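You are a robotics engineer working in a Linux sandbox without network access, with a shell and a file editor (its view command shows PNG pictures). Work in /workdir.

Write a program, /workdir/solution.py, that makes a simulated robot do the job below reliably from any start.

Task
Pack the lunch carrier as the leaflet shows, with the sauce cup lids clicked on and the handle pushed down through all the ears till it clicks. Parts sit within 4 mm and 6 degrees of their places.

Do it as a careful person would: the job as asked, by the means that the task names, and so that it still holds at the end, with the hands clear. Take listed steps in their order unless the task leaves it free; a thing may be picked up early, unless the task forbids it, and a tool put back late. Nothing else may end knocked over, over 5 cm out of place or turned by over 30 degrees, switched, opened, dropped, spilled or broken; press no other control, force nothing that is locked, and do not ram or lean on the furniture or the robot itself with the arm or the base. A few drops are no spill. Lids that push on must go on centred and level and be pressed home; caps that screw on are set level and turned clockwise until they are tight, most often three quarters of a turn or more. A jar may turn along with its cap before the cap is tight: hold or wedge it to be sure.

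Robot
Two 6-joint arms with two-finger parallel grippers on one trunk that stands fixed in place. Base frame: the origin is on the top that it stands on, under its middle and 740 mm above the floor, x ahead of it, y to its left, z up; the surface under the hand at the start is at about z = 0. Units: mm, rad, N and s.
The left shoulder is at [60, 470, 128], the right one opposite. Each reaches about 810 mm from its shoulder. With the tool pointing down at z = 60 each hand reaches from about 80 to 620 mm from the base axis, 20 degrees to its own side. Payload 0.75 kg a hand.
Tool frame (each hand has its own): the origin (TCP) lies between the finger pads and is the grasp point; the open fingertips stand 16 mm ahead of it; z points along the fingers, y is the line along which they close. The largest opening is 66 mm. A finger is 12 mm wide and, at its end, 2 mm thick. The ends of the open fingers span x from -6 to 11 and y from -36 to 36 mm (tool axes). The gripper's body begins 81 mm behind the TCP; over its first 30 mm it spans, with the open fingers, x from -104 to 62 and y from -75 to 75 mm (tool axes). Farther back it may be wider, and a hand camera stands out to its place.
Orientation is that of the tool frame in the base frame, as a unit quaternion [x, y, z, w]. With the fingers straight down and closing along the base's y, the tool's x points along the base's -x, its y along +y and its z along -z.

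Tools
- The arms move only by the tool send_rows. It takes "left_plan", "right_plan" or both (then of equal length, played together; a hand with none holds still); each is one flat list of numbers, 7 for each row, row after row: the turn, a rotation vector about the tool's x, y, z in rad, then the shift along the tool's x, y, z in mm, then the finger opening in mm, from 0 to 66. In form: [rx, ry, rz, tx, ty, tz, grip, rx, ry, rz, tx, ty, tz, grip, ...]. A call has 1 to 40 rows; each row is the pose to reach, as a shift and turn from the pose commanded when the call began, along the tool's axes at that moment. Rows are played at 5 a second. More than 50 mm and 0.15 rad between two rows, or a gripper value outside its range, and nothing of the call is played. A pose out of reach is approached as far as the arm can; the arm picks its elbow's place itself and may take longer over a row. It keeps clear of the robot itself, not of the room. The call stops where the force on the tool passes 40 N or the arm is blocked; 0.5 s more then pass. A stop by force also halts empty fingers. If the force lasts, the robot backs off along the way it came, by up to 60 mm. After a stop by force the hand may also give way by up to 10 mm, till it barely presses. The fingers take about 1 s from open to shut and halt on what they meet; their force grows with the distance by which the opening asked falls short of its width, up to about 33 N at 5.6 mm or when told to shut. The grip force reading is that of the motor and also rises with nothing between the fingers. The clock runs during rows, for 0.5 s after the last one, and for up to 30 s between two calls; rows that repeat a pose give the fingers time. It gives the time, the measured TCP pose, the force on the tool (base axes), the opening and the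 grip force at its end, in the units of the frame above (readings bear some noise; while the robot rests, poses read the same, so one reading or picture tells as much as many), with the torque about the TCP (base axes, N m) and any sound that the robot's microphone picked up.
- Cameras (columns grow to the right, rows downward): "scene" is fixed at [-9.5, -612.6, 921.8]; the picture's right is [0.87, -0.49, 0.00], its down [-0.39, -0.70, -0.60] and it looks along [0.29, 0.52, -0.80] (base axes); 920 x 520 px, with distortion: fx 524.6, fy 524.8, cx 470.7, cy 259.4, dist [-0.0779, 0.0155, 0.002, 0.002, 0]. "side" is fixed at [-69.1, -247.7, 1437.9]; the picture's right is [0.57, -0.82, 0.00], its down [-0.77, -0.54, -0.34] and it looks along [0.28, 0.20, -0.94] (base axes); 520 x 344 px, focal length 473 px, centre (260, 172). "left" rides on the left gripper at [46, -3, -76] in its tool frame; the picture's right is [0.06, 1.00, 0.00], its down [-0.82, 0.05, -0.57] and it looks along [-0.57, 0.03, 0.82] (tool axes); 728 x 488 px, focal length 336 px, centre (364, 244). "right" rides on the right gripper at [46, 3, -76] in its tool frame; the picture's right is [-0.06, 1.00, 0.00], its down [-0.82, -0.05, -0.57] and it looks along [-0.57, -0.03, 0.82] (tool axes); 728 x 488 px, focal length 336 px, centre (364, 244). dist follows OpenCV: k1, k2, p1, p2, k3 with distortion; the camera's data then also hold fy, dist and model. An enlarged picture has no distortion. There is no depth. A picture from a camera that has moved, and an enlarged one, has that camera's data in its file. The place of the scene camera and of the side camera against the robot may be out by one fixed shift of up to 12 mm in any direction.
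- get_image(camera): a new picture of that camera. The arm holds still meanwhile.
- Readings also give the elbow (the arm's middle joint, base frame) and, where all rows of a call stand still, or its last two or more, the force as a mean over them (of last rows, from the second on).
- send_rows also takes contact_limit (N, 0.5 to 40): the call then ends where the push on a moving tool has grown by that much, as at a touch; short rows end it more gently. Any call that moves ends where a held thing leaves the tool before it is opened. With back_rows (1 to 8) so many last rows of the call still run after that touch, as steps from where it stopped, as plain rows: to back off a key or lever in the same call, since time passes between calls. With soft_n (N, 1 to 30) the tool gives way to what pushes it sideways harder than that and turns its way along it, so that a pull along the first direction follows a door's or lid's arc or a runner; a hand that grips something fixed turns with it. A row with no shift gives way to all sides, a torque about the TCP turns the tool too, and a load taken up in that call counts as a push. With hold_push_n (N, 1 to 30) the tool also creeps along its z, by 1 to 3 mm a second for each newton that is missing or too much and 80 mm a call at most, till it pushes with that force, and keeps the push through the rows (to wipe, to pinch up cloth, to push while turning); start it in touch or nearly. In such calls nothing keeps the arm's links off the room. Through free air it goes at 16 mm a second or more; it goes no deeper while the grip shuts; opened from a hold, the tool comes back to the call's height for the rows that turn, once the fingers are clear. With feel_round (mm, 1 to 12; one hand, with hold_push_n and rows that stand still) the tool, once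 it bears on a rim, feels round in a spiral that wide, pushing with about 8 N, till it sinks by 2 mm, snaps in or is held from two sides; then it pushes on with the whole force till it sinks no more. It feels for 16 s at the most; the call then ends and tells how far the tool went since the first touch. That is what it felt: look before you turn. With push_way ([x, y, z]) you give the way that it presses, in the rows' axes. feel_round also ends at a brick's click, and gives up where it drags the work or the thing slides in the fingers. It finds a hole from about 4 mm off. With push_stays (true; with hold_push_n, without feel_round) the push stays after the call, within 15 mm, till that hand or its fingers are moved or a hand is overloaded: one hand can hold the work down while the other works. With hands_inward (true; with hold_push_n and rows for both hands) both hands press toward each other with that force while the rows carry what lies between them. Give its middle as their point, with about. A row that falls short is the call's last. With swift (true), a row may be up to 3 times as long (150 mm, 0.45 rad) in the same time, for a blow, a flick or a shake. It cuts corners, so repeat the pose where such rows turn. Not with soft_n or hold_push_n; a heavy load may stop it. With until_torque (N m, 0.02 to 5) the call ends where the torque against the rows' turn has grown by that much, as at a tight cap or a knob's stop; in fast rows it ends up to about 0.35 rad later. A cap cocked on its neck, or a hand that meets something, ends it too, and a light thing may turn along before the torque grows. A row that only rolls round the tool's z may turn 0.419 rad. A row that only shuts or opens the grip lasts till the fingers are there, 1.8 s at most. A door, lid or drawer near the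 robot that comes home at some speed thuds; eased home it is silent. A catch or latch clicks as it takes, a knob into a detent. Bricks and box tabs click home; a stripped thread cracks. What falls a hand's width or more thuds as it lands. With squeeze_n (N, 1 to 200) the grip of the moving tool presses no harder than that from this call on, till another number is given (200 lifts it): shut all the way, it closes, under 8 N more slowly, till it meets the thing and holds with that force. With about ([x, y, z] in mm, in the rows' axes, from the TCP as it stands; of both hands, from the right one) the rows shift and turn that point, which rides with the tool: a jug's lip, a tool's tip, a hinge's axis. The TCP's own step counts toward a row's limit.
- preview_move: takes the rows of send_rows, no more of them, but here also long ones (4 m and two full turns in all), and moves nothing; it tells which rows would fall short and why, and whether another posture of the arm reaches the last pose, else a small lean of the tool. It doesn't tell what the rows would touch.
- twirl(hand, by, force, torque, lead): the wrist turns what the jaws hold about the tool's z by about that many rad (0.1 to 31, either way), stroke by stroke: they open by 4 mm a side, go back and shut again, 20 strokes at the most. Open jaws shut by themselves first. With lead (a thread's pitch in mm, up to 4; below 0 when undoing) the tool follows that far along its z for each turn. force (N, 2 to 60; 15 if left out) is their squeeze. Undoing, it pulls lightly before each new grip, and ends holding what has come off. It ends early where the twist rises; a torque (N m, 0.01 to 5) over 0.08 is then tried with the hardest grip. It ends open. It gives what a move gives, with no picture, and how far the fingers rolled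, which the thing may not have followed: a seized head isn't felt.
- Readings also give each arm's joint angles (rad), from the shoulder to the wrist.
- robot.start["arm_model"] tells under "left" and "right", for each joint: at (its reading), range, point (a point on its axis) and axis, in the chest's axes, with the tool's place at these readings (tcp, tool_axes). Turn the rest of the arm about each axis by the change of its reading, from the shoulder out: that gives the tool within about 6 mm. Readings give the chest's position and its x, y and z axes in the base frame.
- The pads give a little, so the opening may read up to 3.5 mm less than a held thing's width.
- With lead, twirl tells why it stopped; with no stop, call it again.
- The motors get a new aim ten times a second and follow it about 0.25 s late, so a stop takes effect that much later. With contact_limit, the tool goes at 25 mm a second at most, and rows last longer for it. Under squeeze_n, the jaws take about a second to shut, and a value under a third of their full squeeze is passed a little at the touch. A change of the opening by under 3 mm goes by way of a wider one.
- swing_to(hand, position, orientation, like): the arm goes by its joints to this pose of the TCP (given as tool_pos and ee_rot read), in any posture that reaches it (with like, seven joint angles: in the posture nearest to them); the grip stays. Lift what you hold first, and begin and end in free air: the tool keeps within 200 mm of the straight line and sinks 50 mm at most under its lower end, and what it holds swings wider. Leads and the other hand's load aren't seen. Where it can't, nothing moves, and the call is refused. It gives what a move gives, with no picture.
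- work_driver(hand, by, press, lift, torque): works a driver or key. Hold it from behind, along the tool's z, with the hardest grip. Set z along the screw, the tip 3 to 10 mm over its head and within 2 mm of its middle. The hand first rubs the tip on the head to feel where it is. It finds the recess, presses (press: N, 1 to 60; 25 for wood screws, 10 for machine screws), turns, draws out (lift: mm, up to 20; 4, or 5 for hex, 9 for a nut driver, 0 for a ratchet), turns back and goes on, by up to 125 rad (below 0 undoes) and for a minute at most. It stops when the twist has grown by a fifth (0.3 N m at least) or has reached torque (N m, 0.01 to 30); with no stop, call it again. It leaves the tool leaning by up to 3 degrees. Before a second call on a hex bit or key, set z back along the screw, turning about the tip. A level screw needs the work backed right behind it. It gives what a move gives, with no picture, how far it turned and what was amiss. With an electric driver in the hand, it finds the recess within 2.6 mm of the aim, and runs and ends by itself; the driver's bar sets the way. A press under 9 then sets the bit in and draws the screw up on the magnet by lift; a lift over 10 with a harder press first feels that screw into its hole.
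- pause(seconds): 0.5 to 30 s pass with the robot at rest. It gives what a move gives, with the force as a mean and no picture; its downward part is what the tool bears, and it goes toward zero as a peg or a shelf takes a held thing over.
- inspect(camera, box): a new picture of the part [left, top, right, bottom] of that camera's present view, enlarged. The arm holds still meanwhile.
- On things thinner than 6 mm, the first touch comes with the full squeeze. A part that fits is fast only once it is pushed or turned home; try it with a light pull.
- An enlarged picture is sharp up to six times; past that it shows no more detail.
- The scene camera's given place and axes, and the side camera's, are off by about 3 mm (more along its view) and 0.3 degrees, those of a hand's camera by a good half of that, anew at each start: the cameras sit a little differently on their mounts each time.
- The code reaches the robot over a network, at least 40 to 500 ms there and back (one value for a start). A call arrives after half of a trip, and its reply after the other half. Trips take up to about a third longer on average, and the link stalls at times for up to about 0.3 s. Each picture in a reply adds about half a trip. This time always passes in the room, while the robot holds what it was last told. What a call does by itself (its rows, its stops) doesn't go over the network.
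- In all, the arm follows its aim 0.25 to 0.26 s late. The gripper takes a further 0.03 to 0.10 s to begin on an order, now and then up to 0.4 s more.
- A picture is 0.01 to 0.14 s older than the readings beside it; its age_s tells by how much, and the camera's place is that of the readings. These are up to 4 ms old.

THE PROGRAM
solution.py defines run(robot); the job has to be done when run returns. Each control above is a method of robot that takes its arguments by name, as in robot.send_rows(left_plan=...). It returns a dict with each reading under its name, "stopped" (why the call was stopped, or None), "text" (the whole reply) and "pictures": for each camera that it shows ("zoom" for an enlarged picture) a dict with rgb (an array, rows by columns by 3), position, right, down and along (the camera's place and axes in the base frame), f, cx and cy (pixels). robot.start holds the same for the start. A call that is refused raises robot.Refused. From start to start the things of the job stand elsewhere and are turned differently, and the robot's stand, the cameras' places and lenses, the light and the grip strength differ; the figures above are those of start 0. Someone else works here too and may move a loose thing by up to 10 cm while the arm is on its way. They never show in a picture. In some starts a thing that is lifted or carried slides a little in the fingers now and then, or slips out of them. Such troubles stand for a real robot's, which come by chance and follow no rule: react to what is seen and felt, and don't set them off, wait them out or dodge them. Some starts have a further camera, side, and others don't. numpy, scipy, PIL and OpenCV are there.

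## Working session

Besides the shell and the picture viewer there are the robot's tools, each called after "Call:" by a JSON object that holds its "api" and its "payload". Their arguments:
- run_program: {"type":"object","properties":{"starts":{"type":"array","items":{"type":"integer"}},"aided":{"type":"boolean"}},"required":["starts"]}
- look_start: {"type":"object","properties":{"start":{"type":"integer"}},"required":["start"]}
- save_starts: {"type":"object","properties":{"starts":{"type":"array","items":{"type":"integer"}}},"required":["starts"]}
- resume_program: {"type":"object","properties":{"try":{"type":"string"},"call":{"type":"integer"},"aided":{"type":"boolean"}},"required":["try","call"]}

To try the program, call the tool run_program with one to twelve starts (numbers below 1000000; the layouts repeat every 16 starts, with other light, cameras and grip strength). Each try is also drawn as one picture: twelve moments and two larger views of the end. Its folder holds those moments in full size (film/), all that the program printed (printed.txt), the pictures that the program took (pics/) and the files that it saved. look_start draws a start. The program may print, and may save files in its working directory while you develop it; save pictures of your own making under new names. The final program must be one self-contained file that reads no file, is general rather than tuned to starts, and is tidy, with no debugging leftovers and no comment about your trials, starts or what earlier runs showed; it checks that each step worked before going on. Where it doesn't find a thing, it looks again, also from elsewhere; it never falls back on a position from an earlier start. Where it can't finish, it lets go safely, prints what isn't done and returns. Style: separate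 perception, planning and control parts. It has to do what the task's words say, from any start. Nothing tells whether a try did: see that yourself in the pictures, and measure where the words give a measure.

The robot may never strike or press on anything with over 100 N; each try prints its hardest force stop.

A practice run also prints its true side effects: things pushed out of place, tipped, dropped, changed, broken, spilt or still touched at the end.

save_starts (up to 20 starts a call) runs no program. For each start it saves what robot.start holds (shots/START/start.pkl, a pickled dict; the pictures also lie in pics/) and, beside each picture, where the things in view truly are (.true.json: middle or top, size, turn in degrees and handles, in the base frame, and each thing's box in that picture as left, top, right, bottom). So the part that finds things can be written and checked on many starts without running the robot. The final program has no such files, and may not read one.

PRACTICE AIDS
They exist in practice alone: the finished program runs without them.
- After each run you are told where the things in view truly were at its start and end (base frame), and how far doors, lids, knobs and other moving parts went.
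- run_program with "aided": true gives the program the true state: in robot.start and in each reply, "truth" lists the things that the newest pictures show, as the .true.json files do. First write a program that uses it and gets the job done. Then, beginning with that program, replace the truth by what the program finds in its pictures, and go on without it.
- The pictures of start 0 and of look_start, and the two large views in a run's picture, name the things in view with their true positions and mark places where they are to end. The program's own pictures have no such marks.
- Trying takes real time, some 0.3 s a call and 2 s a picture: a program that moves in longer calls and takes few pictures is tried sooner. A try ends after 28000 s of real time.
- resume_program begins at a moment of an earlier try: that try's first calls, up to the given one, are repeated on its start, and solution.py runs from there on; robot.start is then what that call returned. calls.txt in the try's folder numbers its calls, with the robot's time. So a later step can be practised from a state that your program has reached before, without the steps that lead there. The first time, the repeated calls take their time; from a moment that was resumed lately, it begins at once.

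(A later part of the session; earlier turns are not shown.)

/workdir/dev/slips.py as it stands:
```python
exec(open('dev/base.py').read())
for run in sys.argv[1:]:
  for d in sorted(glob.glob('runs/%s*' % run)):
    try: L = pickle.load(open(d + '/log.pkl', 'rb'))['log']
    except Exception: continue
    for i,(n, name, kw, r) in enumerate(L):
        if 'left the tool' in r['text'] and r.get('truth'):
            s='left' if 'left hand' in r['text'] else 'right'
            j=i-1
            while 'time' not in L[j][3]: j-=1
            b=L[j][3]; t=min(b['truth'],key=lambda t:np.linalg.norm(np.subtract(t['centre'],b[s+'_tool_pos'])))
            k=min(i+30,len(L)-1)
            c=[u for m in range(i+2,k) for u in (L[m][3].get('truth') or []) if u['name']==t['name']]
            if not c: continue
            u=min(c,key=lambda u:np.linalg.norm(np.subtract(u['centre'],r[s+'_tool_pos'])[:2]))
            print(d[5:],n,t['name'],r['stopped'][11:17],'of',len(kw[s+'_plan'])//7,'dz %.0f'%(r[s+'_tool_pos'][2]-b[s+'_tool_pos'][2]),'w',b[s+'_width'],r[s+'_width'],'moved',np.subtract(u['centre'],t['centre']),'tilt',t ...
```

Call:
{"api": "run_program", "payload": {"starts": [19,23,28,21,33,34,35,36,37,38,39,40], "aided": true}}

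```text
start 19: the program ran to its end; ended at 798 s after 429 calls; force stops 0; side effects: none; picture: runs/024_start19/film.png
truly, at the start (base frame, mm): teal tin middle [288.0, -77.0, 26.0], turned -90.0 degrees; cream tin middle [193.0, 148.0, 26.0], turned -69.0 degrees; yellow tin middle [432.0, 71.0, 26.0], turned -90.0 degrees; tin lid middle [466.0, -377.0, 17.0], turned 33.0 degrees; sauce cup middle [409.0, 285.0, 16.0], turned -136.0 degrees; spring roll middle [215.0, -376.0, 13.0], turned -176.0 degrees; sauce cup middle [327.0, 293.0, 16.0], turned 10.0 degrees; spring roll middle [142.0, -86.0, 13.0], turned 33.0 degrees; sauce cup lid middle [354.0, 199.0, 6.0], turned -111.0 degrees; sauce cup lid middle [233.0, 338.0, 6.0], turned -139.0 degrees; carrier handle middle [444.0, -175.0, 107.0], turned -82.0 degrees; handle holder middle [447.0, -175.0, 25.0], turned -82.0 degrees; square dish middle [257.0, -245.0, 4.0], turned -90.0 degrees; leaflet middle [638.0, 118.0, 133.0], turned -89.0 degrees
truly, at the end (base frame, mm): teal tin middle [235.0, -1.0, 26.0], turned -22.0 degrees; cream tin middle [236.0, -1.0, 72.0], turned -22.0 degrees; yellow tin middle [236.0, 0.0, 118.0], turned 158.0 degrees; tin lid middle [236.0, 1.0, 155.0], turned 85.0 degrees; sauce cup middle [224.0, -28.0, 23.0], turned 139.0 degrees; spring roll middle [245.0, 20.0, 66.0], turned -22.0 degrees; sauce cup middle [245.0, 26.0, 23.0], turned -73.0 degrees; sauce cup lid middle [245.0, 26.0, 36.0], turned -179.0 degrees; carrier handle middle [235.0, -1.0, 117.0], turned -22.0 degrees; square dish middle [257.0, -245.0, 4.0], turned -90.0 degrees; handle holder middle [444.0, -175.0, 25.0], turned -82.0 degrees
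Trying again: the sauce cup is not to be seen
sur 1 2 3 4 5 rec 5 6 7 8 9 10 11 | calls 429 real 1222

start 23: the program ran to its end; ended at 734 s after 426 calls; force stops 0; side effects: none; picture: runs/024_start23/film.png
truly, at the start (base frame, mm): teal tin middle [181.0, -75.0, 26.0], turned -28.0 degrees; cream tin middle [163.0, 140.0, 26.0], turned -172.0 degrees; yellow tin middle [379.0, 122.0, 26.0], turned -89.0 degrees; tin lid middle [536.0, -386.0, 17.0], turned 61.0 degrees; sauce cup middle [316.0, 261.0, 16.0], turned -121.0 degrees; spring roll middle [82.0, -263.0, 13.0], turned -4.0 degrees; sauce cup middle [479.0, 290.0, 16.0], turned 86.0 degrees; spring roll middle [277.0, -279.0, 17.0], turned -41.0 degrees; sauce cup lid middle [400.0, 293.0, 6.0], turned -108.0 degrees; sauce cup lid middle [202.0, 343.0, 6.0], turned -83.0 degrees; carrier handle middle [425.0, -159.0, 107.0], turned -88.0 degrees; square dish middle [278.0, -259.0, 4.0], turned -82.0 degrees; leaflet middle [660.0, 143.0, 133.0], turned -92.0 degrees
truly, at the end (base frame, mm): teal tin middle [195.0, -23.0, 26.0], turned -18.0 degrees; cream tin middle [195.0, -23.0, 72.0], turned 161.0 degrees; yellow tin middle [195.0, -24.0, 118.0], turned -18.0 degrees; tin lid middle [195.0, -22.0, 155.0], turned 117.0 degrees; sauce cup middle [186.0, -49.0, 23.0], turned 146.0 degrees; spring roll middle [187.0, -46.0, 66.0], turned 161.0 degrees; sauce cup middle [204.0, 5.0, 23.0], turned -76.0 degrees; spring roll middle [205.0, -1.0, 66.0], turned 163.0 degrees; sauce cup lid middle [186.0, -49.0, 36.0], turned 160.0 degrees; sauce cup lid middle [204.0, 5.0, 36.0], turned -145.0 degrees; carrier handle middle [195.0, -23.0, 117.0], turned -18.0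 degrees; square dish middle [278.0, -259.0, 4.0], turned -82.0 degrees; handle holder middle [427.0, -159.0, 25.0], turned -88.0 degrees
sur 1 2 3 4 5 6 7 7 8 9 10 11 | calls 426 real 1158

start 28: the program ran to its end; ended at 902 s after 465 calls; force stops 0; side effects: none; picture: runs/024_start28/film.png
truly, at the start (base frame, mm): teal tin middle [206.0, -64.0, 26.0], turned 8.0 degrees; cream tin middle [180.0, 123.0, 26.0], turned -66.0 degrees; yellow tin middle [440.0, 52.0, 26.0], turned 21.0 degrees; tin lid middle [427.0, -458.0, 17.0], turned -146.0 degrees; sauce cup middle [327.0, 256.0, 16.0], turned 176.0 degrees; spring roll middle [259.0, -276.0, 17.0], turned 82.0 degrees; sauce cup middle [125.0, 254.0, 16.0], turned 179.0 degrees; spring roll middle [251.0, -404.0, 13.0], turned 158.0 degrees; sauce cup lid middle [409.0, 295.0, 6.0], turned -72.0 degrees; sauce cup lid middle [300.0, 405.0, 6.0], turned 91.0 degrees; carrier handle middle [411.0, -172.0, 107.0], turned -69.0 degrees; square dish middle [226.0, -262.0, 4.0], turned -96.0 degrees; handle holder middle [413.0, -171.0, 25.0], turned -69.0 degrees
truly, at the end (base frame, mm): teal tin middle [196.0, -35.0, 26.0], turned 163.0 degrees; cream tin middle [196.0, -36.0, 72.0], turned -17.0 degrees; yellow tin middle [196.0, -37.0, 118.0], turned -17.0 degrees; tin lid middle [197.0, -36.0, 155.0], turned -85.0 degrees; sauce cup middle [189.0, -64.0, 23.0], turned 79.0 degrees; spring roll middle [204.0, -14.0, 66.0], turned 162.0 degrees; sauce cup middle [204.0, -8.0, 23.0], turned 147.0 degrees; spring roll middle [189.0, -59.0, 66.0], turned -18.0 degrees; sauce cup lid middle [189.0, -64.0, 36.0], turned -151.0 degrees; sauce cup lid middle [204.0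, -8.0, 36.0], turned -1.0 degrees; carrier handle middle [196.0, -35.0, 117.0], turned -17.0 degrees; square dish middle [226.0, -262.0, 4.0], turned -96.0 degrees; handle holder middle [412.0, -172.0, 25.0], turned -70.0 degrees
Trying again: stopped in row 10 (right hand): the held thing left the tool; the commanded pose is now the measured one
sur 1 rec sur 1 2 3 4 5 6 7 8 9 10 11 | calls 465 real 1332

start 21: the program ran to its end; ended at 772 s after 412 calls; force stops 0; side effects: none; picture: runs/024_start21/film.png
truly, at the start (base frame, mm): teal tin middle [286.0, -76.0, 26.0], turned -85.0 degrees; cream tin middle [167.0, 138.0, 26.0], turned -5.0 degrees; yellow tin middle [353.0, 93.0, 26.0], turned 84.0 degrees; tin lid middle [486.0, -393.0, 17.0], turned 139.0 degrees; sauce cup middle [353.0, 382.0, 16.0], turned -116.0 degrees; spring roll middle [89.0, -227.0, 13.0], turned -120.0 degrees; sauce cup middle [332.0, 238.0, 16.0], turned -103.0 degrees; spring roll middle [125.0, -53.0, 13.0], turned 35.0 degrees; sauce cup lid middle [434.0, 260.0, 6.0], turned -53.0 degrees; sauce cup lid middle [86.0, 321.0, 6.0], turned -21.0 degrees; carrier handle middle [475.0, -169.0, 107.0], turned -79.0 degrees; square dish middle [257.0, -245.0, 4.0], turned -90.0 degrees; handle holder middle [477.0, -168.0, 25.0], turned -79.0 degrees; leaflet middle [625.0, 190.0, 133.0], turned -93.0 degrees
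truly, at the end (base frame, mm): teal tin middle [235.0, 6.0, 26.0], turned -21.0 degrees; cream tin middle [234.0, 6.0, 72.0], turned -21.0 degrees; yellow tin middle [235.0, 6.0, 118.0], turned 160.0 degrees; tin lid middle [235.0, 7.0, 155.0], turned -170.0 degrees; sauce cup middle [245.0, 32.0, 23.0], turned 149.0 degrees; spring roll middle [226.0, -16.0, 66.0], turned -22.0 degrees; sauce cup middle [225.0, -20.0, 23.0], turned -153.0 degrees; spring roll middle [242.0, 28.0, 66.0], turned 159.0 degrees; sauce cup lid middle [225.0, -20.0, 36.0], turned -146.0 degrees; sauce cup lid middle [245.0, 32.0, 36.0], turned -55.0 degrees; carrier handle middle [235.0, 6.0, 117.0], turned -20.0 degrees; square dish middle [257.0, -245.0, 4.0], turned -90.0 degrees; handle holder middle [477.0, -168.0, 25.0], turned -79.0 degrees
Trying again: a pose is out of reach
sur 1 2 3 4 5 rec 5 6 7 8 9 10 11 | calls 412 real 1180

start 33: the program ran to its end; ended at 796 s after 431 calls; force stops 0; side effects: none; picture: runs/024_start33/film.png
truly, at the start (base frame, mm): teal tin middle [278.0, 42.0, 26.0], turned -99.0 degrees; cream tin middle [198.0, 241.0, 26.0], turned 113.0 degrees; yellow tin middle [372.0, 230.0, 26.0], turned 97.0 degrees; tin lid middle [429.0, -245.0, 17.0], turned 5.0 degrees; sauce cup middle [444.0, 401.0, 16.0], turned -25.0 degrees; spring roll middle [176.0, -303.0, 13.0], turned -54.0 degrees; sauce cup middle [516.0, 321.0, 16.0], turned 67.0 degrees; spring roll middle [118.0, -79.0, 13.0], turned 0.0 degrees; sauce cup lid middle [272.0, 392.0, 6.0], turned -132.0 degrees; sauce cup lid middle [407.0, 524.0, 6.0], turned -51.0 degrees; carrier handle middle [489.0, -66.0, 107.0], turned -67.0 degrees; leaflet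 middle [666.0, 274.0, 133.0], turned -88.0 degrees
truly, at the end (base frame, mm): teal tin middle [233.0, 1.0, 26.0], turned -20.0 degrees; cream tin middle [233.0, 0.0, 72.0], turned 160.0 degrees; yellow tin middle [233.0, 0.0, 118.0], turned 160.0 degrees; tin lid middle [232.0, 2.0, 155.0], turned 61.0 degrees; sauce cup middle [242.0, 26.0, 23.0], turned -120.0 degrees; spring roll middle [224.0, -21.0, 66.0], turned -22.0 degrees; sauce cup middle [224.0, -25.0, 23.0], turned 107.0 degrees; spring roll middle [239.0, 23.0, 66.0], turned -21.0 degrees; sauce cup lid middle [224.0, -25.0, 36.0], turned 133.0 degrees; sauce cup lid middle [242.0, 26.0, 36.0], turned -176.0 degrees; carrier handle middle [233.0, 1.0, 117.0], turned -20.0 degrees; square dish middle [257.0, -145.0, 4.0], turned -90.0 degrees
Trying again: the carrier handle does not go into the ears
sur 1 2 3 4 5 6 7 8 9 10 11 rec 11 | calls 431 real 1238

start 34: the program ran to its end; ended at 679 s after 386 calls; force stops 0; side effects: none; picture: runs/024_start34/film.png
truly, at the start (base frame, mm): teal tin middle [261.0, -38.0, 26.0], turned -94.0 degrees; cream tin middle [95.0, 154.0, 26.0], turned -96.0 degrees; yellow tin middle [467.0, 74.0, 26.0], turned 178.0 degrees; tin lid middle [297.0, -415.0, 17.0], turned -145.0 degrees; sauce cup middle [326.0, 311.0, 16.0], turned 104.0 degrees; spring roll middle [147.0, -329.0, 13.0], turned 26.0 degrees; sauce cup middle [320.0, 142.0, 16.0], turned -54.0 degrees; spring roll middle [127.0, -151.0, 13.0], turned 17.0 degrees; sauce cup lid middle [438.0, 294.0, 6.0], turned -97.0 degrees; sauce cup lid middle [453.0, 193.0, 6.0], turned 42.0 degrees; carrier handle middle [416.0, -135.0, 107.0], turned -73.0 degrees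; handle holder middle [418.0, -134.0, 25.0], turned -73.0 degrees; square dish middle [257.0, -245.0, 4.0], turned -90.0 degrees; leaflet middle [676.0, 137.0, 133.0], turned -91.0 degrees
truly, at the end (base frame, mm): teal tin middle [195.0, 0.0, 26.0], turned -17.0 degrees; cream tin middle [194.0, -1.0, 72.0], turned -17.0 degrees; yellow tin middle [195.0, 0.0, 118.0], turned 164.0 degrees; tin lid middle [195.0, 1.0, 155.0], turned -87.0 degrees; sauce cup middle [202.0, 27.0, 23.0], turned 27.0 degrees; spring roll middle [187.0, -24.0, 66.0], turned 162.0 degrees; sauce cup middle [185.0, -28.0, 23.0], turned -101.0 degrees; spring roll middle [201.0, 22.0, 66.0], turned -17.0 degrees; sauce cup lid middle [202.0, 27.0, 36.0], turned -174.0 degrees; sauce cup lid middle [185.0, -28.0, 36.0], turned 27.0 degrees; carrier handle middle [195.0, 0.0, 117.0], turned -17.0 degrees; square dish middle [257.0, -245.0, 4.0], turned -90.0 degrees; handle holder middle [417.0, -135.0, 25.0], turned -73.0 degrees
sur 1 2 3 4 5 6 7 8 9 10 11 | calls 386 real 1128

start 35: the program ran to its end; ended at 908 s after 473 calls; force stops 0; side effects: none; picture: runs/024_start35/film.png
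truly, at the start (base frame, mm): teal tin middle [288.0, -77.0, 26.0], turned -90.0 degrees; cream tin middle [193.0, 148.0, 26.0], turned -69.0 degrees; yellow tin middle [432.0, 71.0, 26.0], turned -90.0 degrees; tin lid middle [466.0, -377.0, 17.0], turned 33.0 degrees; sauce cup middle [409.0, 285.0, 16.0], turned -136.0 degrees; spring roll middle [215.0, -376.0, 13.0], turned -176.0 degrees; sauce cup middle [327.0, 293.0, 16.0], turned 10.0 degrees; spring roll middle [142.0, -86.0, 13.0], turned 33.0 degrees; sauce cup lid middle [354.0, 199.0, 6.0], turned -111.0 degrees; sauce cup lid middle [233.0, 338.0, 6.0], turned -139.0 degrees; carrier handle middle [444.0, -175.0, 107.0], turned -82.0 degrees; handle holder middle [447.0, -175.0, 25.0], turned -82.0 degrees; square dish middle [257.0, -245.0, 4.0], turned -90.0 degrees; leaflet middle [638.0, 118.0, 133.0], turned -89.0 degrees
truly, at the end (base frame, mm): teal tin middle [209.0, 7.0, 26.0], turned -18.0 degrees; cream tin middle [209.0, 6.0, 72.0], turned -17.0 degrees; yellow tin middle [208.0, 6.0, 118.0], turned 164.0 degrees; tin lid middle [208.0, 7.0, 155.0], turned 86.0 degrees; sauce cup middle [200.0, -21.0, 23.0], turned 146.0 degrees; spring roll middle [200.0, -16.0, 66.0], turned -18.0 degrees; sauce cup middle [216.0, 34.0, 23.0], turned -67.0 degrees; spring roll middle [216.0, 28.0, 66.0], turned 162.0 degrees; sauce cup lid middle [200.0, -21.0, 36.0], turned -160.0 degrees; sauce cup lid middle [216.0, 34.0, 36.0], turned 143.0 degrees; carrier handle middle [209.0, 7.0, 117.0], turned -17.0 degrees; square dish middle [257.0, -245.0, 4.0], turned -90.0 degrees; handle holder middle [447.0, -175.0, 25.0], turned -82.0 degrees
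Trying again: stopped in row 11 (right hand): the held thing left the tool; the commanded pose is now the measured one
sur 1 2 3 4 5 6 7 7 8 rec sur 8 9 10 11 | calls 473 real 1374

start 36: the program ran to its end; ended at 823 s after 469 calls; force stops 0; side effects: none; picture: runs/024_start36/film.png
truly, at the start (base frame, mm): teal tin middle [243.0, -42.0, 26.0], turned -76.0 degrees; cream tin middle [219.0, 134.0, 26.0], turned 91.0 degrees; yellow tin middle [426.0, 83.0, 26.0], turned 68.0 degrees; tin lid middle [485.0, -368.0, 17.0], turned -55.0 degrees; sauce cup middle [328.0, 353.0, 16.0], turned 160.0 degrees; spring roll middle [283.0, -377.0, 13.0], turned 29.0 degrees; sauce cup middle [358.0, 279.0, 16.0], turned 91.0 degrees; spring roll middle [303.0, -227.0, 17.0], turned 109.0 degrees; sauce cup lid middle [487.0, 298.0, 6.0], turned -100.0 degrees; sauce cup lid middle [173.0, 264.0, 6.0], turned -145.0 degrees; carrier handle middle [426.0, -125.0, 107.0], turned -113.0 degrees; square dish middle [266.0, -257.0, 4.0], turned -87.0 degrees; leaflet middle [652.0, 253.0, 133.0], turned -87.0 degrees
truly, at the end (base frame, mm): teal tin middle [204.0, -38.0, 26.0], turned -18.0 degrees; cream tin middle [205.0, -38.0, 72.0], turned 163.0 degrees; yellow tin middle [205.0, -39.0, 118.0], turned -17.0 degrees; tin lid middle [204.0, -38.0, 155.0], turned 2.0 degrees; sauce cup middle [212.0, -12.0, 23.0], turned 78.0 degrees; spring roll middle [212.0, -16.0, 66.0], turned 162.0 degrees; sauce cup middle [196.0, -64.0, 23.0], turned 31.0 degrees; spring roll middle [198.0, -61.0, 66.0], turned 162.0 degrees; sauce cup lid middle [196.0, -64.0, 36.0], turned -67.0 degrees; sauce cup lid middle [212.0, -12.0, 36.0],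 turned 166.0 degrees; carrier handle middle [204.0, -38.0, 117.0], turned -17.0 degrees; square dish middle [266.0, -257.0, 4.0], turned -87.0 degrees
Trying again: the place of the sauce cup lid is not ready
sur 1 2 3 4 rec 2 4 5 6 7 8 9 10 11 | calls 469 real 1378

start 37: the program ran to its end; ended at 850 s after 476 calls; force stops 0; side effects: none; picture: runs/024_start37/film.png
truly, at the start (base frame, mm): teal tin middle [286.0, -76.0, 26.0], turned -85.0 degrees; cream tin middle [167.0, 138.0, 26.0], turned -5.0 degrees; yellow tin middle [353.0, 93.0, 26.0], turned 84.0 degrees; tin lid middle [486.0, -393.0, 17.0], turned 139.0 degrees; sauce cup middle [353.0, 382.0, 16.0], turned -116.0 degrees; spring roll middle [89.0, -227.0, 13.0], turned -120.0 degrees; sauce cup middle [332.0, 238.0, 16.0], turned -103.0 degrees; spring roll middle [125.0, -53.0, 13.0], turned 35.0 degrees; sauce cup lid middle [434.0, 261.0, 6.0], turned -53.0 degrees; sauce cup lid middle [86.0, 321.0, 6.0], turned -21.0 degrees; carrier handle middle [475.0, -168.0, 107.0], turned -79.0 degrees; square dish middle [257.0, -245.0, 4.0], turned -90.0 degrees; leaflet middle [625.0, 190.0, 133.0], turned -93.0 degrees
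truly, at the end (base frame, mm): teal tin middle [237.0, 7.0, 26.0], turned -20.0 degrees; cream tin middle [237.0, 6.0, 72.0], turned -20.0 degrees; yellow tin middle [238.0, 7.0, 118.0], turned 160.0 degrees; tin lid middle [237.0, 7.0, 155.0], turned -167.0 degrees; sauce cup middle [227.0, -19.0, 23.0], turned 149.0 degrees; spring roll middle [229.0, -16.0, 66.0], turned -21.0 degrees; sauce cup middle [247.0, 32.0, 23.0], turned -152.0 degrees; spring roll middle [247.0, 28.0, 66.0], turned 159.0 degrees; sauce cup lid middle [227.0, -19.0, 36.0], turned -117.0 degrees; sauce cup lid middle [247.0, 32.0, 36.0], turned -55.0 degrees; carrier handle middle [237.0, 7.0, 117.0], turned -20.0 degrees; square dish middle [257.0, -245.0, 4.0], turned -90.0 degrees; handle holder middle [476.0, -168.0, 25.0], turned -79.0 degrees
Trying again: not to be seen: sauce cup lid
Trying again: not to be seen: sauce cup lid
sur rec sur rec sur 1 2 3 4 5 6 7 8 9 10 11 | calls 476 real 1351

start 38: the program ran to its end; ended at 800 s after 484 calls; force stops 0; side effects: none; picture: runs/024_start38/film.png
truly, at the start (base frame, mm): teal tin middle [260.0, -72.0, 26.0], turned -93.0 degrees; cream tin middle [183.0, 162.0, 26.0], turned 73.0 degrees; yellow tin middle [410.0, 15.0, 26.0], turned -97.0 degrees; tin lid middle [382.0, -470.0, 17.0], turned -42.0 degrees; sauce cup middle [423.0, 294.0, 16.0], turned -150.0 degrees; spring roll middle [144.0, -322.0, 13.0], turned -81.0 degrees; sauce cup middle [317.0, 233.0, 16.0], turned -38.0 degrees; spring roll middle [139.0, -55.0, 13.0], turned 93.0 degrees; sauce cup lid middle [442.0, 145.0, 6.0], turned -61.0 degrees; sauce cup lid middle [173.0, 361.0, 6.0], turned -10.0 degrees; carrier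 handle middle [397.0, -184.0, 107.0], turned -91.0 degrees; handle holder middle [399.0, -184.0, 25.0], turned -91.0 degrees; square dish middle [257.0, -245.0, 4.0], turned -90.0 degrees; leaflet middle [632.0, 276.0, 133.0], turned -97.0 degrees
truly, at the end (base frame, mm): teal tin middle [249.0, 1.0, 26.0], turned -21.0 degrees; cream tin middle [249.0, 0.0, 72.0], turned 158.0 degrees; yellow tin middle [248.0, -1.0, 118.0], turned 159.0 degrees; tin lid middle [248.0, 1.0, 155.0], turned 26.0 degrees; sauce cup middle [259.0, 27.0, 23.0], turned 129.0 degrees; spring roll middle [239.0, -23.0, 66.0], turned -23.0 degrees; sauce cup middle [239.0, -26.0, 23.0], turned -149.0 degrees; spring roll middle [257.0, 21.0, 66.0], turned 158.0 degrees; sauce cup lid middle [239.0, -26.0, 36.0], turned -133.0 degrees; carrier handle middle [249.0, 1.0, 117.0], turned -21.0 degrees; square dish middle [257.0, -245.0, 4.0], turned -90.0 degrees; handle holder middle [399.0, -184.0, 25.0], turned -91.0 degrees; leaflet middle [632.0, 276.0, 133.0], turned -97.0 degrees
Trying again: stopped in row 10 (right hand): the held thing left the tool; the commanded pose is now the measured one
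sur 1 2 3 4 5 6 7 7 8 rec sur 8 9 10 11 | calls 484 real 1268

start 39: the program ran to its end; ended at 894 s after 457 calls; force stops 0; side effects: none; picture: runs/024_start39/film.png
truly, at the start (base frame, mm): teal tin middle [181.0, -75.0, 26.0], turned -28.0 degrees; cream tin middle [163.0, 140.0, 26.0], turned -172.0 degrees; yellow tin middle [379.0, 122.0, 26.0], turned -89.0 degrees; tin lid middle [536.0, -386.0, 17.0], turned 61.0 degrees; sauce cup middle [316.0, 261.0, 16.0], turned -121.0 degrees; spring roll middle [82.0, -263.0, 13.0], turned -4.0 degrees; sauce cup middle [479.0, 290.0, 16.0], turned 86.0 degrees; spring roll middle [277.0, -279.0, 17.0], turned -41.0 degrees; sauce cup lid middle [400.0, 293.0, 6.0], turned -108.0 degrees; sauce cup lid middle [202.0, 343.0, 6.0], turned -83.0 degrees; carrier handle middle [425.0, -159.0, 107.0], turned -88.0 degrees; square dish middle [278.0, -259.0, 4.0], turned -82.0 degrees; leaflet middle [660.0, 143.0, 133.0], turned -92.0 degrees
truly, at the end (base frame, mm): teal tin middle [201.0, -23.0, 26.0], turned -16.0 degrees; cream tin middle [200.0, -23.0, 72.0], turned 164.0 degrees; yellow tin middle [201.0, -23.0, 118.0], turned -16.0 degrees; tin lid middle [201.0, -21.0, 155.0], turned 119.0 degrees; sauce cup middle [208.0, 4.0, 23.0], turned 149.0 degrees; spring roll middle [208.0, 0.0, 66.0], turned -18.0 degrees; sauce cup middle [194.0, -51.0, 23.0], turned 10.0 degrees; spring roll middle [193.0, -45.0, 66.0], turned -16.0 degrees; sauce cup lid middle [208.0, 4.0, 36.0], turned 162.0 degrees; sauce cup lid middle [194.0, -51.0, 36.0], turned 36.0 degrees; carrier handle middle [201.0, -23.0, 117.0], turned -16.0 degrees; square dish middle [278.0, -259.0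, 4.0], turned -82.0 degrees; handle holder middle [427.0, -159.0, 25.0], turned -88.0 degrees
Trying again: the carrier handle does not go into the ears
sur 1 2 3 4 5 6 7 7 8 9 10 11 rec 11 | calls 457 real 1354

start 40: the program ran to its end; ended at 763 s after 422 calls; force stops 0; side effects: none; picture: runs/024_start40/film.png
truly, at the start (base frame, mm): teal tin middle [163.0, -78.0, 26.0], turned 156.0 degrees; cream tin middle [151.0, 106.0, 26.0], turned -103.0 degrees; yellow tin middle [448.0, 121.0, 26.0], turned 131.0 degrees; tin lid middle [449.0, -334.0, 17.0], turned 93.0 degrees; sauce cup middle [166.0, 320.0, 16.0], turned -126.0 degrees; spring roll middle [96.0, -226.0, 13.0], turned -164.0 degrees; sauce cup middle [375.0, 315.0, 16.0], turned 108.0 degrees; spring roll middle [312.0, -260.0, 17.0], turned -70.0 degrees; sauce cup lid middle [474.0, 325.0, 6.0], turned -7.0 degrees; sauce cup lid middle [280.0, 204.0, 6.0], turned 168.0 degrees; carrier handle middle [483.0, -152.0, 107.0], turned -108.0 degrees; square dish middle [271.0, -252.0, 4.0], turned -89.0 degrees; leaflet middle [674.0, 203.0, 133.0], turned -91.0 degrees
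truly, at the end (base frame, mm): teal tin middle [255.0, -20.0, 26.0], turned -23.0 degrees; cream tin middle [256.0, -21.0, 72.0], turned -23.0 degrees; yellow tin middle [256.0, -21.0, 118.0], turned 158.0 degrees; tin lid middle [257.0, -20.0, 155.0], turned 116.0 degrees; sauce cup middle [266.0, 4.0, 23.0], turned 180.0 degrees; spring roll middle [244.0, -44.0, 66.0], turned -24.0 degrees; sauce cup middle [244.0, -47.0, 23.0], turned 24.0 degrees; spring roll middle [264.0, -1.0, 66.0], turned -24.0 degrees; sauce cup lid middle [266.0, 4.0, 36.0], turned -105.0 degrees; sauce cup lid middle [244.0, -47.0, 36.0], turned 99.0 degrees; carrier handle middle [255.0, -20.0, 117.0], turned -22.0 degrees; square dish middle [271.0, -252.0, 4.0], turned -89.0 degrees; handle holder middle [485.0, -152.0, 25.0], turned -108.0 degrees
sur 1 2 3 4 5 6 7 8 9 10 11 | calls 422 real 1259
```

```bash
cd /workdir && cat dev/ev.py | head -50; python3 dev/ev.py 024; python3 dev/slips.py 024 2>&1 | tail -20
```

```text
# events: things moving while not near a closed hand; in-hand slides
exec(open('dev/base.py').read())
for run in sys.argv[1:]:
  for d in sorted(glob.glob('runs/%s*' % run)):
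    L = pickle.load(open(d + '/log.pkl', 'rb'))['log']; prev = None; print(d)
    for n, name, kw, r in L:
        if 'time' not in r or not r.get('truth'): continue
        tr = r['truth']
        if r.get('stopped'): print('  #%d t=%.0f' % (n, r['time']), r['stopped'][:70], [l for l in r['text'].split('\n') if 'heard' in l])
        if prev:
            for t in tr:
                old = [p for p in prev if p['name'] == t['name']]
                if len(old) < len([p for p in tr if p['name'] == t['name']]): continue
                if t['name'] in ('sauce cup', 'sauce cup lid', 'spring roll') and len(old) < 2: continue
                o = min(old, key=lambda p: np.linalg.norm(np.subtract(p['centre'], t['centre'])))
                dd = np.linalg.norm(np.subtract(o['centre'], t['centre']))
                near = min(np.linalg.norm(np.subtract(r[s + '_tool_pos'], t['centre'])) for s in ('left', 'right'))
                if dd > 6 and near > 95: print('  #%d t=%.0f %s %s -> %s hand %.0f' % (n, r['time'], t['name'], o['centre'], t['centre'], near))
        keep = [p for p in (prev or []) if len([t for t in tr if t['name'] == p['name']]) < len([t for t in prev if t['name'] == p['name']])]
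        prev = tr + keep
runs/024_start19
runs/024_start21
  #266 t=490 spring roll [89.0, -227.0, 13.0] -> [101.0, -315.0, 13.0] hand 100
runs/024_start23
  #100 t=160 sauce cup [479.0, 290.0, 16.0] -> [423.0, 221.0, 16.0] hand 107
runs/024_start28
  #48 t=92 stopped in row 10 (right hand): the held thing left the tool; the comm []
runs/024_start33
runs/024_start34
runs/024_start35
  #281 t=526 stopped in row 11 (right hand): the held thing left the tool; the comm []
  #431 t=821 carrier handle [444.0, -175.0, 107.0] -> [443.0, -172.0, 180.0] hand 95
  #432 t=830 carrier handle [443.0, -172.0, 180.0] -> [208.0, 15.0, 280.0] hand 95
  #433 t=833 carrier handle [208.0, 15.0, 280.0] -> [206.0, 13.0, 259.0] hand 95
  #456 t=878 carrier handle [208.0, 6.0, 222.0] -> [209.0, 6.0, 194.0] hand 95
runs/024_start36
runs/024_start37
runs/024_start38
  #300 t=488 stopped in row 10 (right hand): the held thing left the tool; the comm []
runs/024_start39
  #225 t=434 spring roll [82.0, -263.0, 13.0] -> [123.0, -191.0, 13.0] hand 98
  #226 t=436 spring roll [123.0, -191.0, 13.0] -> [127.0, -184.0, 13.0] hand 105
runs/024_start40
024_start28 48 teal tin row 10 of 11 dz 49 w 1.3 0.0 moved [0. 0. 0.] tilt 0 0 []
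024_start35 281 spring roll row 11 of 11 dz 57 w 29.7 11.9 moved [1. 2. 0.] tilt 0 0 []
024_start38 300 spring roll row 10 of 11 dz 46 w 29.8 11.2 moved [0. 1. 0.] tilt 0 0 []
```

```bash
cd /workdir && ls runs/024_start19 | grep -v state; grep -h "TRUE" runs/024_start19/log.txt | sed -n '7p;10p' | cut -c1-700; grep -n "STEP\|TROUBLE" runs/024_start19/log.txt | cut -c1-220; grep -n "TROUBLE" runs/024_start{21,33,39,36,37}/log.txt | cut -c1-250
```

```text
calls.txt
film
film.png
log.pkl
log.txt
pics
printed.txt
solution.py
  TRUE teal tin [ 0.  0. 26.] yaw 0 tilt 0; sauce cup [ -0.1 -29.2  23. ] yaw -19 tilt 0; sauce cup [-1.6 30.6 23. ] yaw -51 tilt 0; sauce cup lid [-1.6 30.6 36. ] yaw 23 tilt 0; sauce cup lid [ -0.1 -29.2  36. ] yaw -19 tilt 0
  TRUE teal tin [ 0.  0. 26.] yaw 0 tilt 0; cream tin [ 0.  0. 72.] yaw 0 tilt 0; sauce cup [ -0.1 -29.2  23. ] yaw -19 tilt 0; spring roll [ 1.4 23.2 66. ] yaw 0 tilt 0; sauce cup [-0.8 28.8 23. ] yaw -51 tilt 0; sauce cup lid [-0.8 28.8 36. ] yaw 23 tilt 0; sauce cup lid [ -0.1 -29.2  36. ] yaw -19 tilt 0
1:STEP survey after call 0 t=0 cpu 0
4:STEP 1 teal tin after call 33 t=46 cpu 13
35:STEP 2 sauce cup after call 64 t=108 cpu 14
60:STEP 3 sauce cup after call 95 t=165 cpu 15
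86:STEP 4 sauce cup lid after call 122 t=213 cpu 16
121:STEP 5 sauce cup lid after call 158 t=289 cpu 17
146:   TROUBLE ('the sauce cup is not to be seen',) ['advance', 'advance', 'pack', 'click_on', 'bring', 'find']
150:STEP recover after call 184 t=336 cpu 18
163:STEP 5 sauce cup lid after call 194 t=353 cpu 18
189:STEP 6 cream tin after call 220 t=393 cpu 19
212:STEP 7 spring roll after call 250 t=447 cpu 20
241:STEP 8 spring roll after call 283 t=512 cpu 21
268:STEP 9 yellow tin after call 311 t=568 cpu 22
296:STEP 10 tin lid after call 350 t=649 cpu 24
318:STEP 11 carrier handle after call 381 t=710 cpu 25
runs/024_start21/log.txt:130:   TROUBLE ('a pose is out of reach',) ['take_hold', 'settle', 'g', 'go', 'follow', 'play']
runs/024_start33/log.txt:310:   TROUBLE ('the carrier handle does not go into the ears',) ['work', 'work', 'advance', 'advance', 'pack', 'push_in']
runs/024_start39/log.txt:334:   TROUBLE ('the carrier handle does not go into the ears',) ['work', 'work', 'advance', 'advance', 'pack', 'push_in']
runs/024_start36/log.txt:113:   TROUBLE ('the place of the sauce cup lid is not ready',) ['work', 'advance', 'advance', 'pack', 'click_on', 'bring']
runs/024_start37/log.txt:2:   TROUBLE ('not to be seen: sauce cup lid',) ['run', 'work', 'work', 'advance', 'advance', 'survey']
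runs/024_start37/log.txt:10:   TROUBLE ('not to be seen: sauce cup lid',) ['run', 'work', 'work', 'advance', 'advance', 'survey']
```

```bash
cd /workdir && cat runs/024_start19/printed.txt | head; sed -n 138,156p runs/024_start19/log.txt | cut -c1-200; echo; sed -n 122,145p runs/024_start21/log.txt | cut -c1-260; echo; sed -n 292,335p runs/024_start33/log.txt | cut -c1-230
```

```text
Trying again: the sauce cup is not to be seen
sur 1 2 3 4 5 rec 5 6 7 8 9 10 11 | calls 429 real 1222
   fit82 CupLid v2 share 0.88 moved [0.2 0.  0.1] [ 1.2  4.2 -0. ] -> [ 3.2 -0.  20. ]
   go #180 miss [ 0.9 -2.5  6.7] held [1.3 2.1 5.8] yaw 0.4 tilt [3.4 0.5] F [0.5, -1.8, 9.4] 
   #181 heard: snap
   go #181 miss [ 0.8  1.2 -2. ] held [-1.4  0.2 53. ] yaw 0.1 tilt [0.  0.3] F [4.6, -11.9, -1.2] 
   fit83 CupLid v2 share 0.15 moved [-0.2 -0.  -0.2] [-0.  -0.1  0. ] -> [ 3.  -0.  19.8]
   fit84 CupLid v2 share 0.85 moved [-0.4 -0.4 -0.3] [-0.8 -7.7 -0. ] -> [ 2.7 -0.4 19.7]
   fit85 Tin v2 share 0.77 moved [-0.1 -0.   0. ] [-0.  0. -0.] -> [250.7   2.3   0. ]
   fit86 PackedCup v2 share 0.00 moved [0. 0. 0.] [0. 0. 0.] -> [260.9  30.5   7. ]
   TROUBLE ('the sauce cup is not to be seen',) ['advance', 'advance', 'pack', 'click_on', 'bring', 'find']
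Trying again: the sauce cup is not to be seen
  TRUE teal tin [ 0.  0. 26.] yaw 0 tilt 0; sauce cup [ -0.1 -29.2  23. ] yaw -19 tilt 0; sauce cup [-1.2 29.7 76. ] yaw -50 tilt 8; sauce cup lid [-1.  31.9 89. ] yaw 24 tilt 8; sauce cup lid [ -0.1 
  SEEN teal tin [0. 0. 0.] yaw 0.0; sauce cup lid [-0.2 29.4 30. ] yaw -89.9; sauce cup lid [ -35.8 -230.2   -0. ] yaw -23.2; sauce cup [-0.2 29.4  7. ] yaw -89.9; sauce cup [  1.1 -30.    7. ] yaw 90
STEP recover after call 184 t=336 cpu 18
   go #185 miss [ 0.3  1.  -0.3] held [-4.  -1.5 43.8] yaw 0.0 tilt [-7.5 -0.6] F [-0.9, 0.3, 1.8] 
   go #186 miss [-0.1  0.6 -0.2] held [-4.5 -1.7 35. ] yaw 0.1 tilt [-7.5 -0.6] F [0.6, -0.4, 3.5] 
   go #187 miss [-0.   0.2 -0.6] held [-4.7 -1.8 25.7] yaw 0.1 tilt [-7.5 -0.6] F [-0.1, -1.0, 2.6] 
   go #188 miss [-0.2 -0.9  4.4] held [-3.7 -1.6 21.8] yaw 0.1 tilt [-7.9 -0.9] F [-1.9, 3.1, 6.8] 
   grip #189 left width 56.4 force 0.0
   go #190 miss [-0.2  0.5 -0.6]

  SEEN teal tin [0. 0. 0.] yaw 0.0; sauce cup lid [-0.3 28.3 30. ] yaw -89.8; sauce cup [-0.3 28.3  7. ] yaw -89.8; sauce cup [  0.7 -26.8   7. ] yaw -89.9
STEP 5 sauce cup lid after call 159 t=291 cpu 17
   fit75 CupLid v1 share 1.00 moved [-0.1 -0.  -0. ] [ 0. -0.  0.] -> [ 90.6 321.9   0. ]
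   go #163 miss [ 0.1 -0.3  1.7]
   fit76 CupLid v1 share 1.00 moved [-0.5  0.  -0. ] [0. 0. 0.] -> [ 90.1 322.    0. ]
   fit77 CupLid v2 share 1.00 moved [ 0.2  0.  -0. ] [0. 0. 0.] -> [ 90.3 322.    0. ]
   grip #166 left width 66.0 force 0.0
   #167 left hand out of reach, approached as far as the arm can: row 4 (row 4: the arm would meet the robot's body; short by 7.0 mm and 0.0 rad)
   TROUBLE ('a pose is out of reach',) ['take_hold', 'settle', 'g', 'go', 'follow', 'play']
Trying again: a pose is out of reach
  TRUE teal tin [ 0.  0. 26.] yaw 0 tilt 0; sauce cup [-0.9 27.5 23. ] yaw -10 tilt 0; sauce cup [ -0.  -27.9  23. ] yaw 48 tilt 0; sauce cup lid [ -0.  -27.9  36. ] yaw 55 tilt 0
  SEEN teal tin [0. 0. 0.] yaw 0.0; sauce cup lid [-0.3 28.3 30. ] yaw -89.8; sauce cup [-0.3 28.3  7. ] yaw -89.8; sauce cup [  0.7 -26.8   7. ] yaw -89.9
STEP recover after call 167 t=304 cpu 18
   grip #168 left width 66.0 force 0.1
   go #169 miss [-0.   0.1 -2. ]
  TRUE teal tin [ 0.  0. 26.] yaw 0 tilt 0; sauce cup [-0.9 27.5 23. ] yaw -10 tilt 0; sauce cup [ -0.  -27.9  23. ] yaw 48 tilt 0; sauce cup lid [ -0.  -27.9  36. ] yaw 55 tilt 0
  SEEN teal tin [0. 0. 0.] yaw 0.0; sauce cup lid [-0.3 28.3 30. ] yaw -89.8; sauce cup [-0.3 28.3  7. ] yaw -89.8; sauce cup [  0.7 -26.8   7. ] yaw -89.9
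STEP 5 sauce cup lid after call 169 t=308 cpu 18
   fit78 CupLid v1 share 1.00 moved [ 0.  -0.1 -0. ] [0. 0. 0.] -> [ 90.3 321.9   0. ]
   go #173 miss [-2.1 -1.1 -0.9]
   fit79 CupLid v1 share 1.00 moved [ 0.1  0.1 -0. ] [0. 0. 0.] -> [ 90.5 322.    0. ]
   fit80 CupLid v2 share 1.00 moved [-0.1 -0.  -0. ] [ 0. -0.  0.] -> [ 90.4 321.9   0. ]
   grip #176 left width 66.0 force 0.1
   go #177 miss [-0.9 -0.5 -1.5]

   go #359 miss [0.4 0.4 1.5]
   grip #360 right width 17.2 force 32.6
   go #361 miss [ 0.  -1.2 -0.5] held [265.5  28.3  69.4] yaw 133.2 tilt [-0.2 -0.9] F [-12.1, -12.1, -9.3] te[233, 2, 26]/-20/0 cr[233, 1, 72]/160/0 ye[233, 0, 118]/160/0 ca[491, -65, 181]/-68/0
   fit144 Handle v3 share 0.86 moved [-1.7  0.4  4.5] [-0.  0. -0.] -> [  2.5 104.6 159. ]
   fit145 WholeHandle v3 share 0.81 moved [ 0.7  0.8 -0.5] [-0.4  0.5  0.1] -> [  2.6 107.  157.4]
   fit146 TinLid v3 share 0.91 moved [0.  0.2 0. ] [-0.  0. -0.] -> [228.4   2.3 138.9]
   go #376 miss [ 1.7 -0.2  0.2] held [ -1.   -0.9 132.8] yaw -0.0 tilt [-0.2  0.2] F [3.1, 12.8, 6.5] te[233, 2, 26]/-20/0 cr[233, 1, 72]/160/0 ye[233, 0, 118]/160/0 ca[234, 3, 249]/-20/0
   go #377 miss [ 1.5 -0.5  1.3] held [ -2.4  -0.3 133.9] yaw -0.2 tilt [0.2 0.1] F [5.8, 10.1, 6.6] te[233, 2, 26]/-20/0 cr[233, 1, 72]/160/0 ye[233, 0, 118]/160/0 ca[234, 2, 250]/-21/0
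   go #378 miss [-2.5  0.5  1. ] held [  4.   -0.1 133.6] yaw 0.1 tilt [-0.4  0.1] F [3.3, 11.4, 5.5] te[233, 2, 26]/-20/0 cr[233, 1, 72]/160/0 ye[233, 0, 118]/160/0 ca[229, 4, 250]/-20/0
   go #379 miss [ 2.5 -0.5 -0.6] held [ -3.4  -0.7 132. ] yaw -0.1 tilt [0.3 0.1] F [4.4, 12.3, 6.7] te[233, 2, 26]/-20/0 cr[233, 1, 72]/160/0 ye[233, 0, 118]/160/0 ca[235, 2, 248]/-20/0
   go #380 miss [ 0.2 -0.3 -0.2] held [  0.8   0.4 132.4] yaw -0.1 tilt [-0.3 -0. ] F [3.1, 9.3, 4.3] te[233, 2, 26]/-20/0 cr[233, 1, 72]/160/0 ye[233, 0, 118]/160/0 ca[232, 2, 248]/-21/0
   go #381 miss [-0.  -0.3  0.2] held [ -0.2   0.7 132.8] yaw -0.2 tilt [ 0.  -0.1] F [5.2, 11.6, 6.9] te[233, 2, 26]/-20/0 cr[233, 1, 72]/160/0 ye[233, 0, 118]/160/0 ca[234, 6, 247]/-21/2
   fit147 WholeHandle v1 share 0.51 moved [-0.4 -0.1 -0.6] [-0.2 -0.1 -0.1] -> [  2.3 106.9 156.8]
   fit148 WholeHandle v1 share 0.91 moved [-0.5 -1.6  4.7] [ 1.2 -0.7 -1.1] -> [  2.1 105.4 162.1]
   go #385 miss [-0.3 -0.3  0.4] held [  0.2  -0.  133. ] yaw 0.0 tilt [-0.   0.1] F [5.2, 12.3, 6.4] te[233, 2, 26]/-20/0 cr[233, 1, 72]/160/0 ye[233, 0, 118]/160/0 ca[233, 5, 249]/-22/1
   fit149 WholeHandle v1 share 0.88 moved [0.3 0.  0.2] [ 0. -0. -0.] -> [  2.5 105.4 162.3]
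   go #389 miss [-0.6 -1.6  8.1] held [ -0.2  -2.3 113.8] yaw 0.1 tilt [0.  1.4] F [4.2, 8.3, 8.1] te[233, 2, 26]/-20/0 cr[233, 1, 72]/160/0 ye[233, 1, 118]/160/0 ca[233, 5, 230]/-21/2
   go #390 miss [ 0.  -0.5  1.4] held [ -0.3  -2.7 140.3] yaw -0.1 tilt [0.  1.6] F [-2.4, -11.3, -9.5] te[233, 2, 26]/-20/0 cr[233, 1, 72]/160/0 ye[233, 1, 118]/160/0 ca[233, 5, 257]/-22/2
   TROUBLE ('the carrier handle does not go into the ears',) ['work', 'work', 'advance', 'advance', 'pack', 'push_in']
Trying again: the carrier handle does not go into the ears
  TRUE teal tin [ 0.7 -1.9 26. ] yaw 0 tilt 0; cream tin [ 0.3 -0.9 72. ] yaw 0 tilt 0; yellow tin [  0.   0. 118.] yaw 0 tilt 0; tin lid [  1.6  -1.5 155. ] yaw 81 tilt 0; sauce cup [  0.4 -27.5  23. ] yaw 80 tilt 0; spring roll 
  SEEN teal tin [-0.6  0.3 -0. ] yaw 0.5; yellow tin [ 0.   0.  92.6] yaw 0.0; cream tin [-0.4 -0.1 46.3] yaw -0.0; tin lid [ -1.1   0.2 138.9] yaw -89.7; sauce cup lid [-1.4 26.7 30. ] yaw -89.3; sauce cup lid [  0.  -27.8  30. ]
STEP recover after call 390 t=722 cpu 26
  TRUE teal tin [ 0.7 -1.9 26. ] yaw 0 tilt 0; cream tin [ 0.3 -0.9 72. ] yaw 0 tilt 0; yellow tin [  0.   0. 118.] yaw 0 tilt 0; tin lid [  1.6  -1.5 155. ] yaw 81 tilt 0; sauce cup [  0.4 -27.5  23. ] yaw 80 tilt 0; spring roll 
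  SEEN teal tin [-0.6  0.3 -0. ] yaw 0.5; yellow tin [ 0.   0.  92.6] yaw 0.0; cream tin [-0.4 -0.1 46.3] yaw -0.0; tin lid [ -1.1   0.2 138.9] yaw -89.7; sauce cup lid [-1.4 26.7 30. ] yaw -89.3; sauce cup lid [  0.  -27.8  30. ]
STEP 11 carrier handle after call 390 t=722 cpu 26
   go #391 miss [-0.9 -0.8  1.7] held [  0.7   0.4 145.3] yaw 0.0 tilt [-0.   0.2] F [-4.5, -10.4, -9.3] te[233, 2, 26]/-20/0 cr[233, 1, 72]/160/0 ye[233, 1, 118]/160/0 ca[232, 4, 262]/-21/1
   fit150 Handle v3 share 0.77 moved [ 0.5 -2.2  1.3] [-0. -0.  0.] -> [  3.  103.3 163.6]
   fit151 WholeHandle v3 share 0.84 moved [ 1.1 -0.6  0.4] [0.3 1.1 0.7] -> [  0.8 102.7 163.9]
   fit152 TinLid v3 share 0.91 moved [ 0.3  0.5 -0. ] [-0.  0. -0.] -> [228.6   2.9 138.9]
   go #404 miss [ 0.5 -0.7  0.4] held [ -1.3   0.6 133. ] yaw 0.1 tilt [ 0.2 -0. ] F [3.5, 13.1, 7.6] te[233, 2, 26]/-20/0 cr[233, 1, 72]/160/0 ye[233, 1, 118]/160/0 ca[233, 1, 249]/-20/0
   go #405 miss [-0.3 -0.4 -0.5] held [  0.6  -0.7 132.2] yaw 0.1 tilt [-0.1  0.3] F [6.3, 12.0, 7.3] te[233, 2, 26]/-20/0 cr[233, 1, 72]/160/0 ye[233, 1, 118]/160/0 ca[232, 3, 249]/-20/1
   go #406 miss [-0.8  0.7  1. ] held [  1.2   0.1 133.5] yaw 0.0 tilt [-0.1 -0.1] F [5.3, 11.5, 6.7] te[233, 2, 26]/-20/0 cr[233, 1, 72]/160/0 ye[233, 1, 118]/160/0 ca[232, 3, 250]/-20/0
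   go #407 miss [ 0.9  0.6 -0.1] held [ -0.7  -1.3 132.5] yaw -0.4 tilt [0.  0.1] F [4.4, 12.0, 5.5] te[233, 2, 26]/-20/0 cr[233, 1, 72]/160/0 ye[233, 1, 118]/160/0 ca[234, 3, 249]/-21/0
   go #408 miss [0.3 0.1 0.8] held [ -0.1  -1.1 133.4] yaw -0.1 tilt [-0.   0.3] F [3.0, 12.4, 6.1] te[233, 2, 26]/-20/0 cr[233, 1, 72]/160/0 ye[233, 1, 118]/160/0 ca[233, 3, 250]/-20/1
   go #409 miss [-0.4 -0.4  1.9] held [  0.3   0.3 134.5] yaw 0.0 tilt [-0.   0.1] F [4.2, 9.7, 6.7] te[233, 2, 26]/-20/0 cr[233, 1, 72]/160/0 ye[233, 1, 118]/160/0 ca[232, 2, 251]/-20/0
   fit153 WholeHandle v1 share 0.91 moved [-0.4  0.1  1.3] [ 0.1 -0.1  0. ] -> [  0.5 102.8 165.3]
   go #413 miss [-0.8 -1.1 -1.5] held [  0.9   0.5 104.1] yaw 0.2 tilt [-0.   0.3] F [4.9, 11.5, 5.6] te[233, 2, 26]/-20/0 cr[233, 1, 72]/160/0 ye[233, 1, 118]/160/0 ca[232, 1, 222]/-20/1
   go #414 miss [-1.2 -0.6  0.3] held [ 1.  -0.1 82.7] yaw 0.3 tilt [-0.   0.3] F [4.4, 10.7, 4.0] te[233, 2, 26]/-20/0 cr[233, 1, 72]/160/0 ye[233, 1, 118]/160/0 ca[232, 2, 200]/-20/1
   go #415 miss [-0.2 -0.1  1.7] held [ 1.2 -0.5 61. ] yaw 0.3 tilt [-0.   0.5] F [3.2, 10.1, 4.3] te[233, 2, 26]/-20/0 cr[233, 1, 72]/160/0 ye[233, 1, 118]/160/0 ca[232, 2, 178]/-20/1
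   go #416 miss [-0.8 -0.5 -2. ] held [ 0.4 -0.3 34. ] yaw 0.2 tilt [0.1 0.3] F [0.0, 1.3, 2.6] te[233, 2, 26]/-20/0 cr[233, 1, 72]/160/0 ye[233, 1, 118]/160/0 ca[232, 2, 151]/-20/1
   go #417 miss [-0.2 -0.3 -3.2] held [0.8 0.7 9.8] yaw 0.2 tilt [-0.   0.1] F [0.3, 1.2, 2.7] te[233, 2, 26]/-20/0 cr[233, 1, 72]/160/0 ye[233, 1, 118]/160/0 ca[232, 1, 127]/-20/0
   go #418 miss [-0.5  0.6  0.2] held [ 0.8 -2.9  0.4] yaw 0.2 tilt [-0.   0.7] F [1.1, 1.6, 6.3] te[233, 2, 26]/-20/0 cr[233, 1, 72]/160/0 ye[233, 1, 118]/160/0 ca[233, 2, 118]/-20/0
   #419 heard: snap
```

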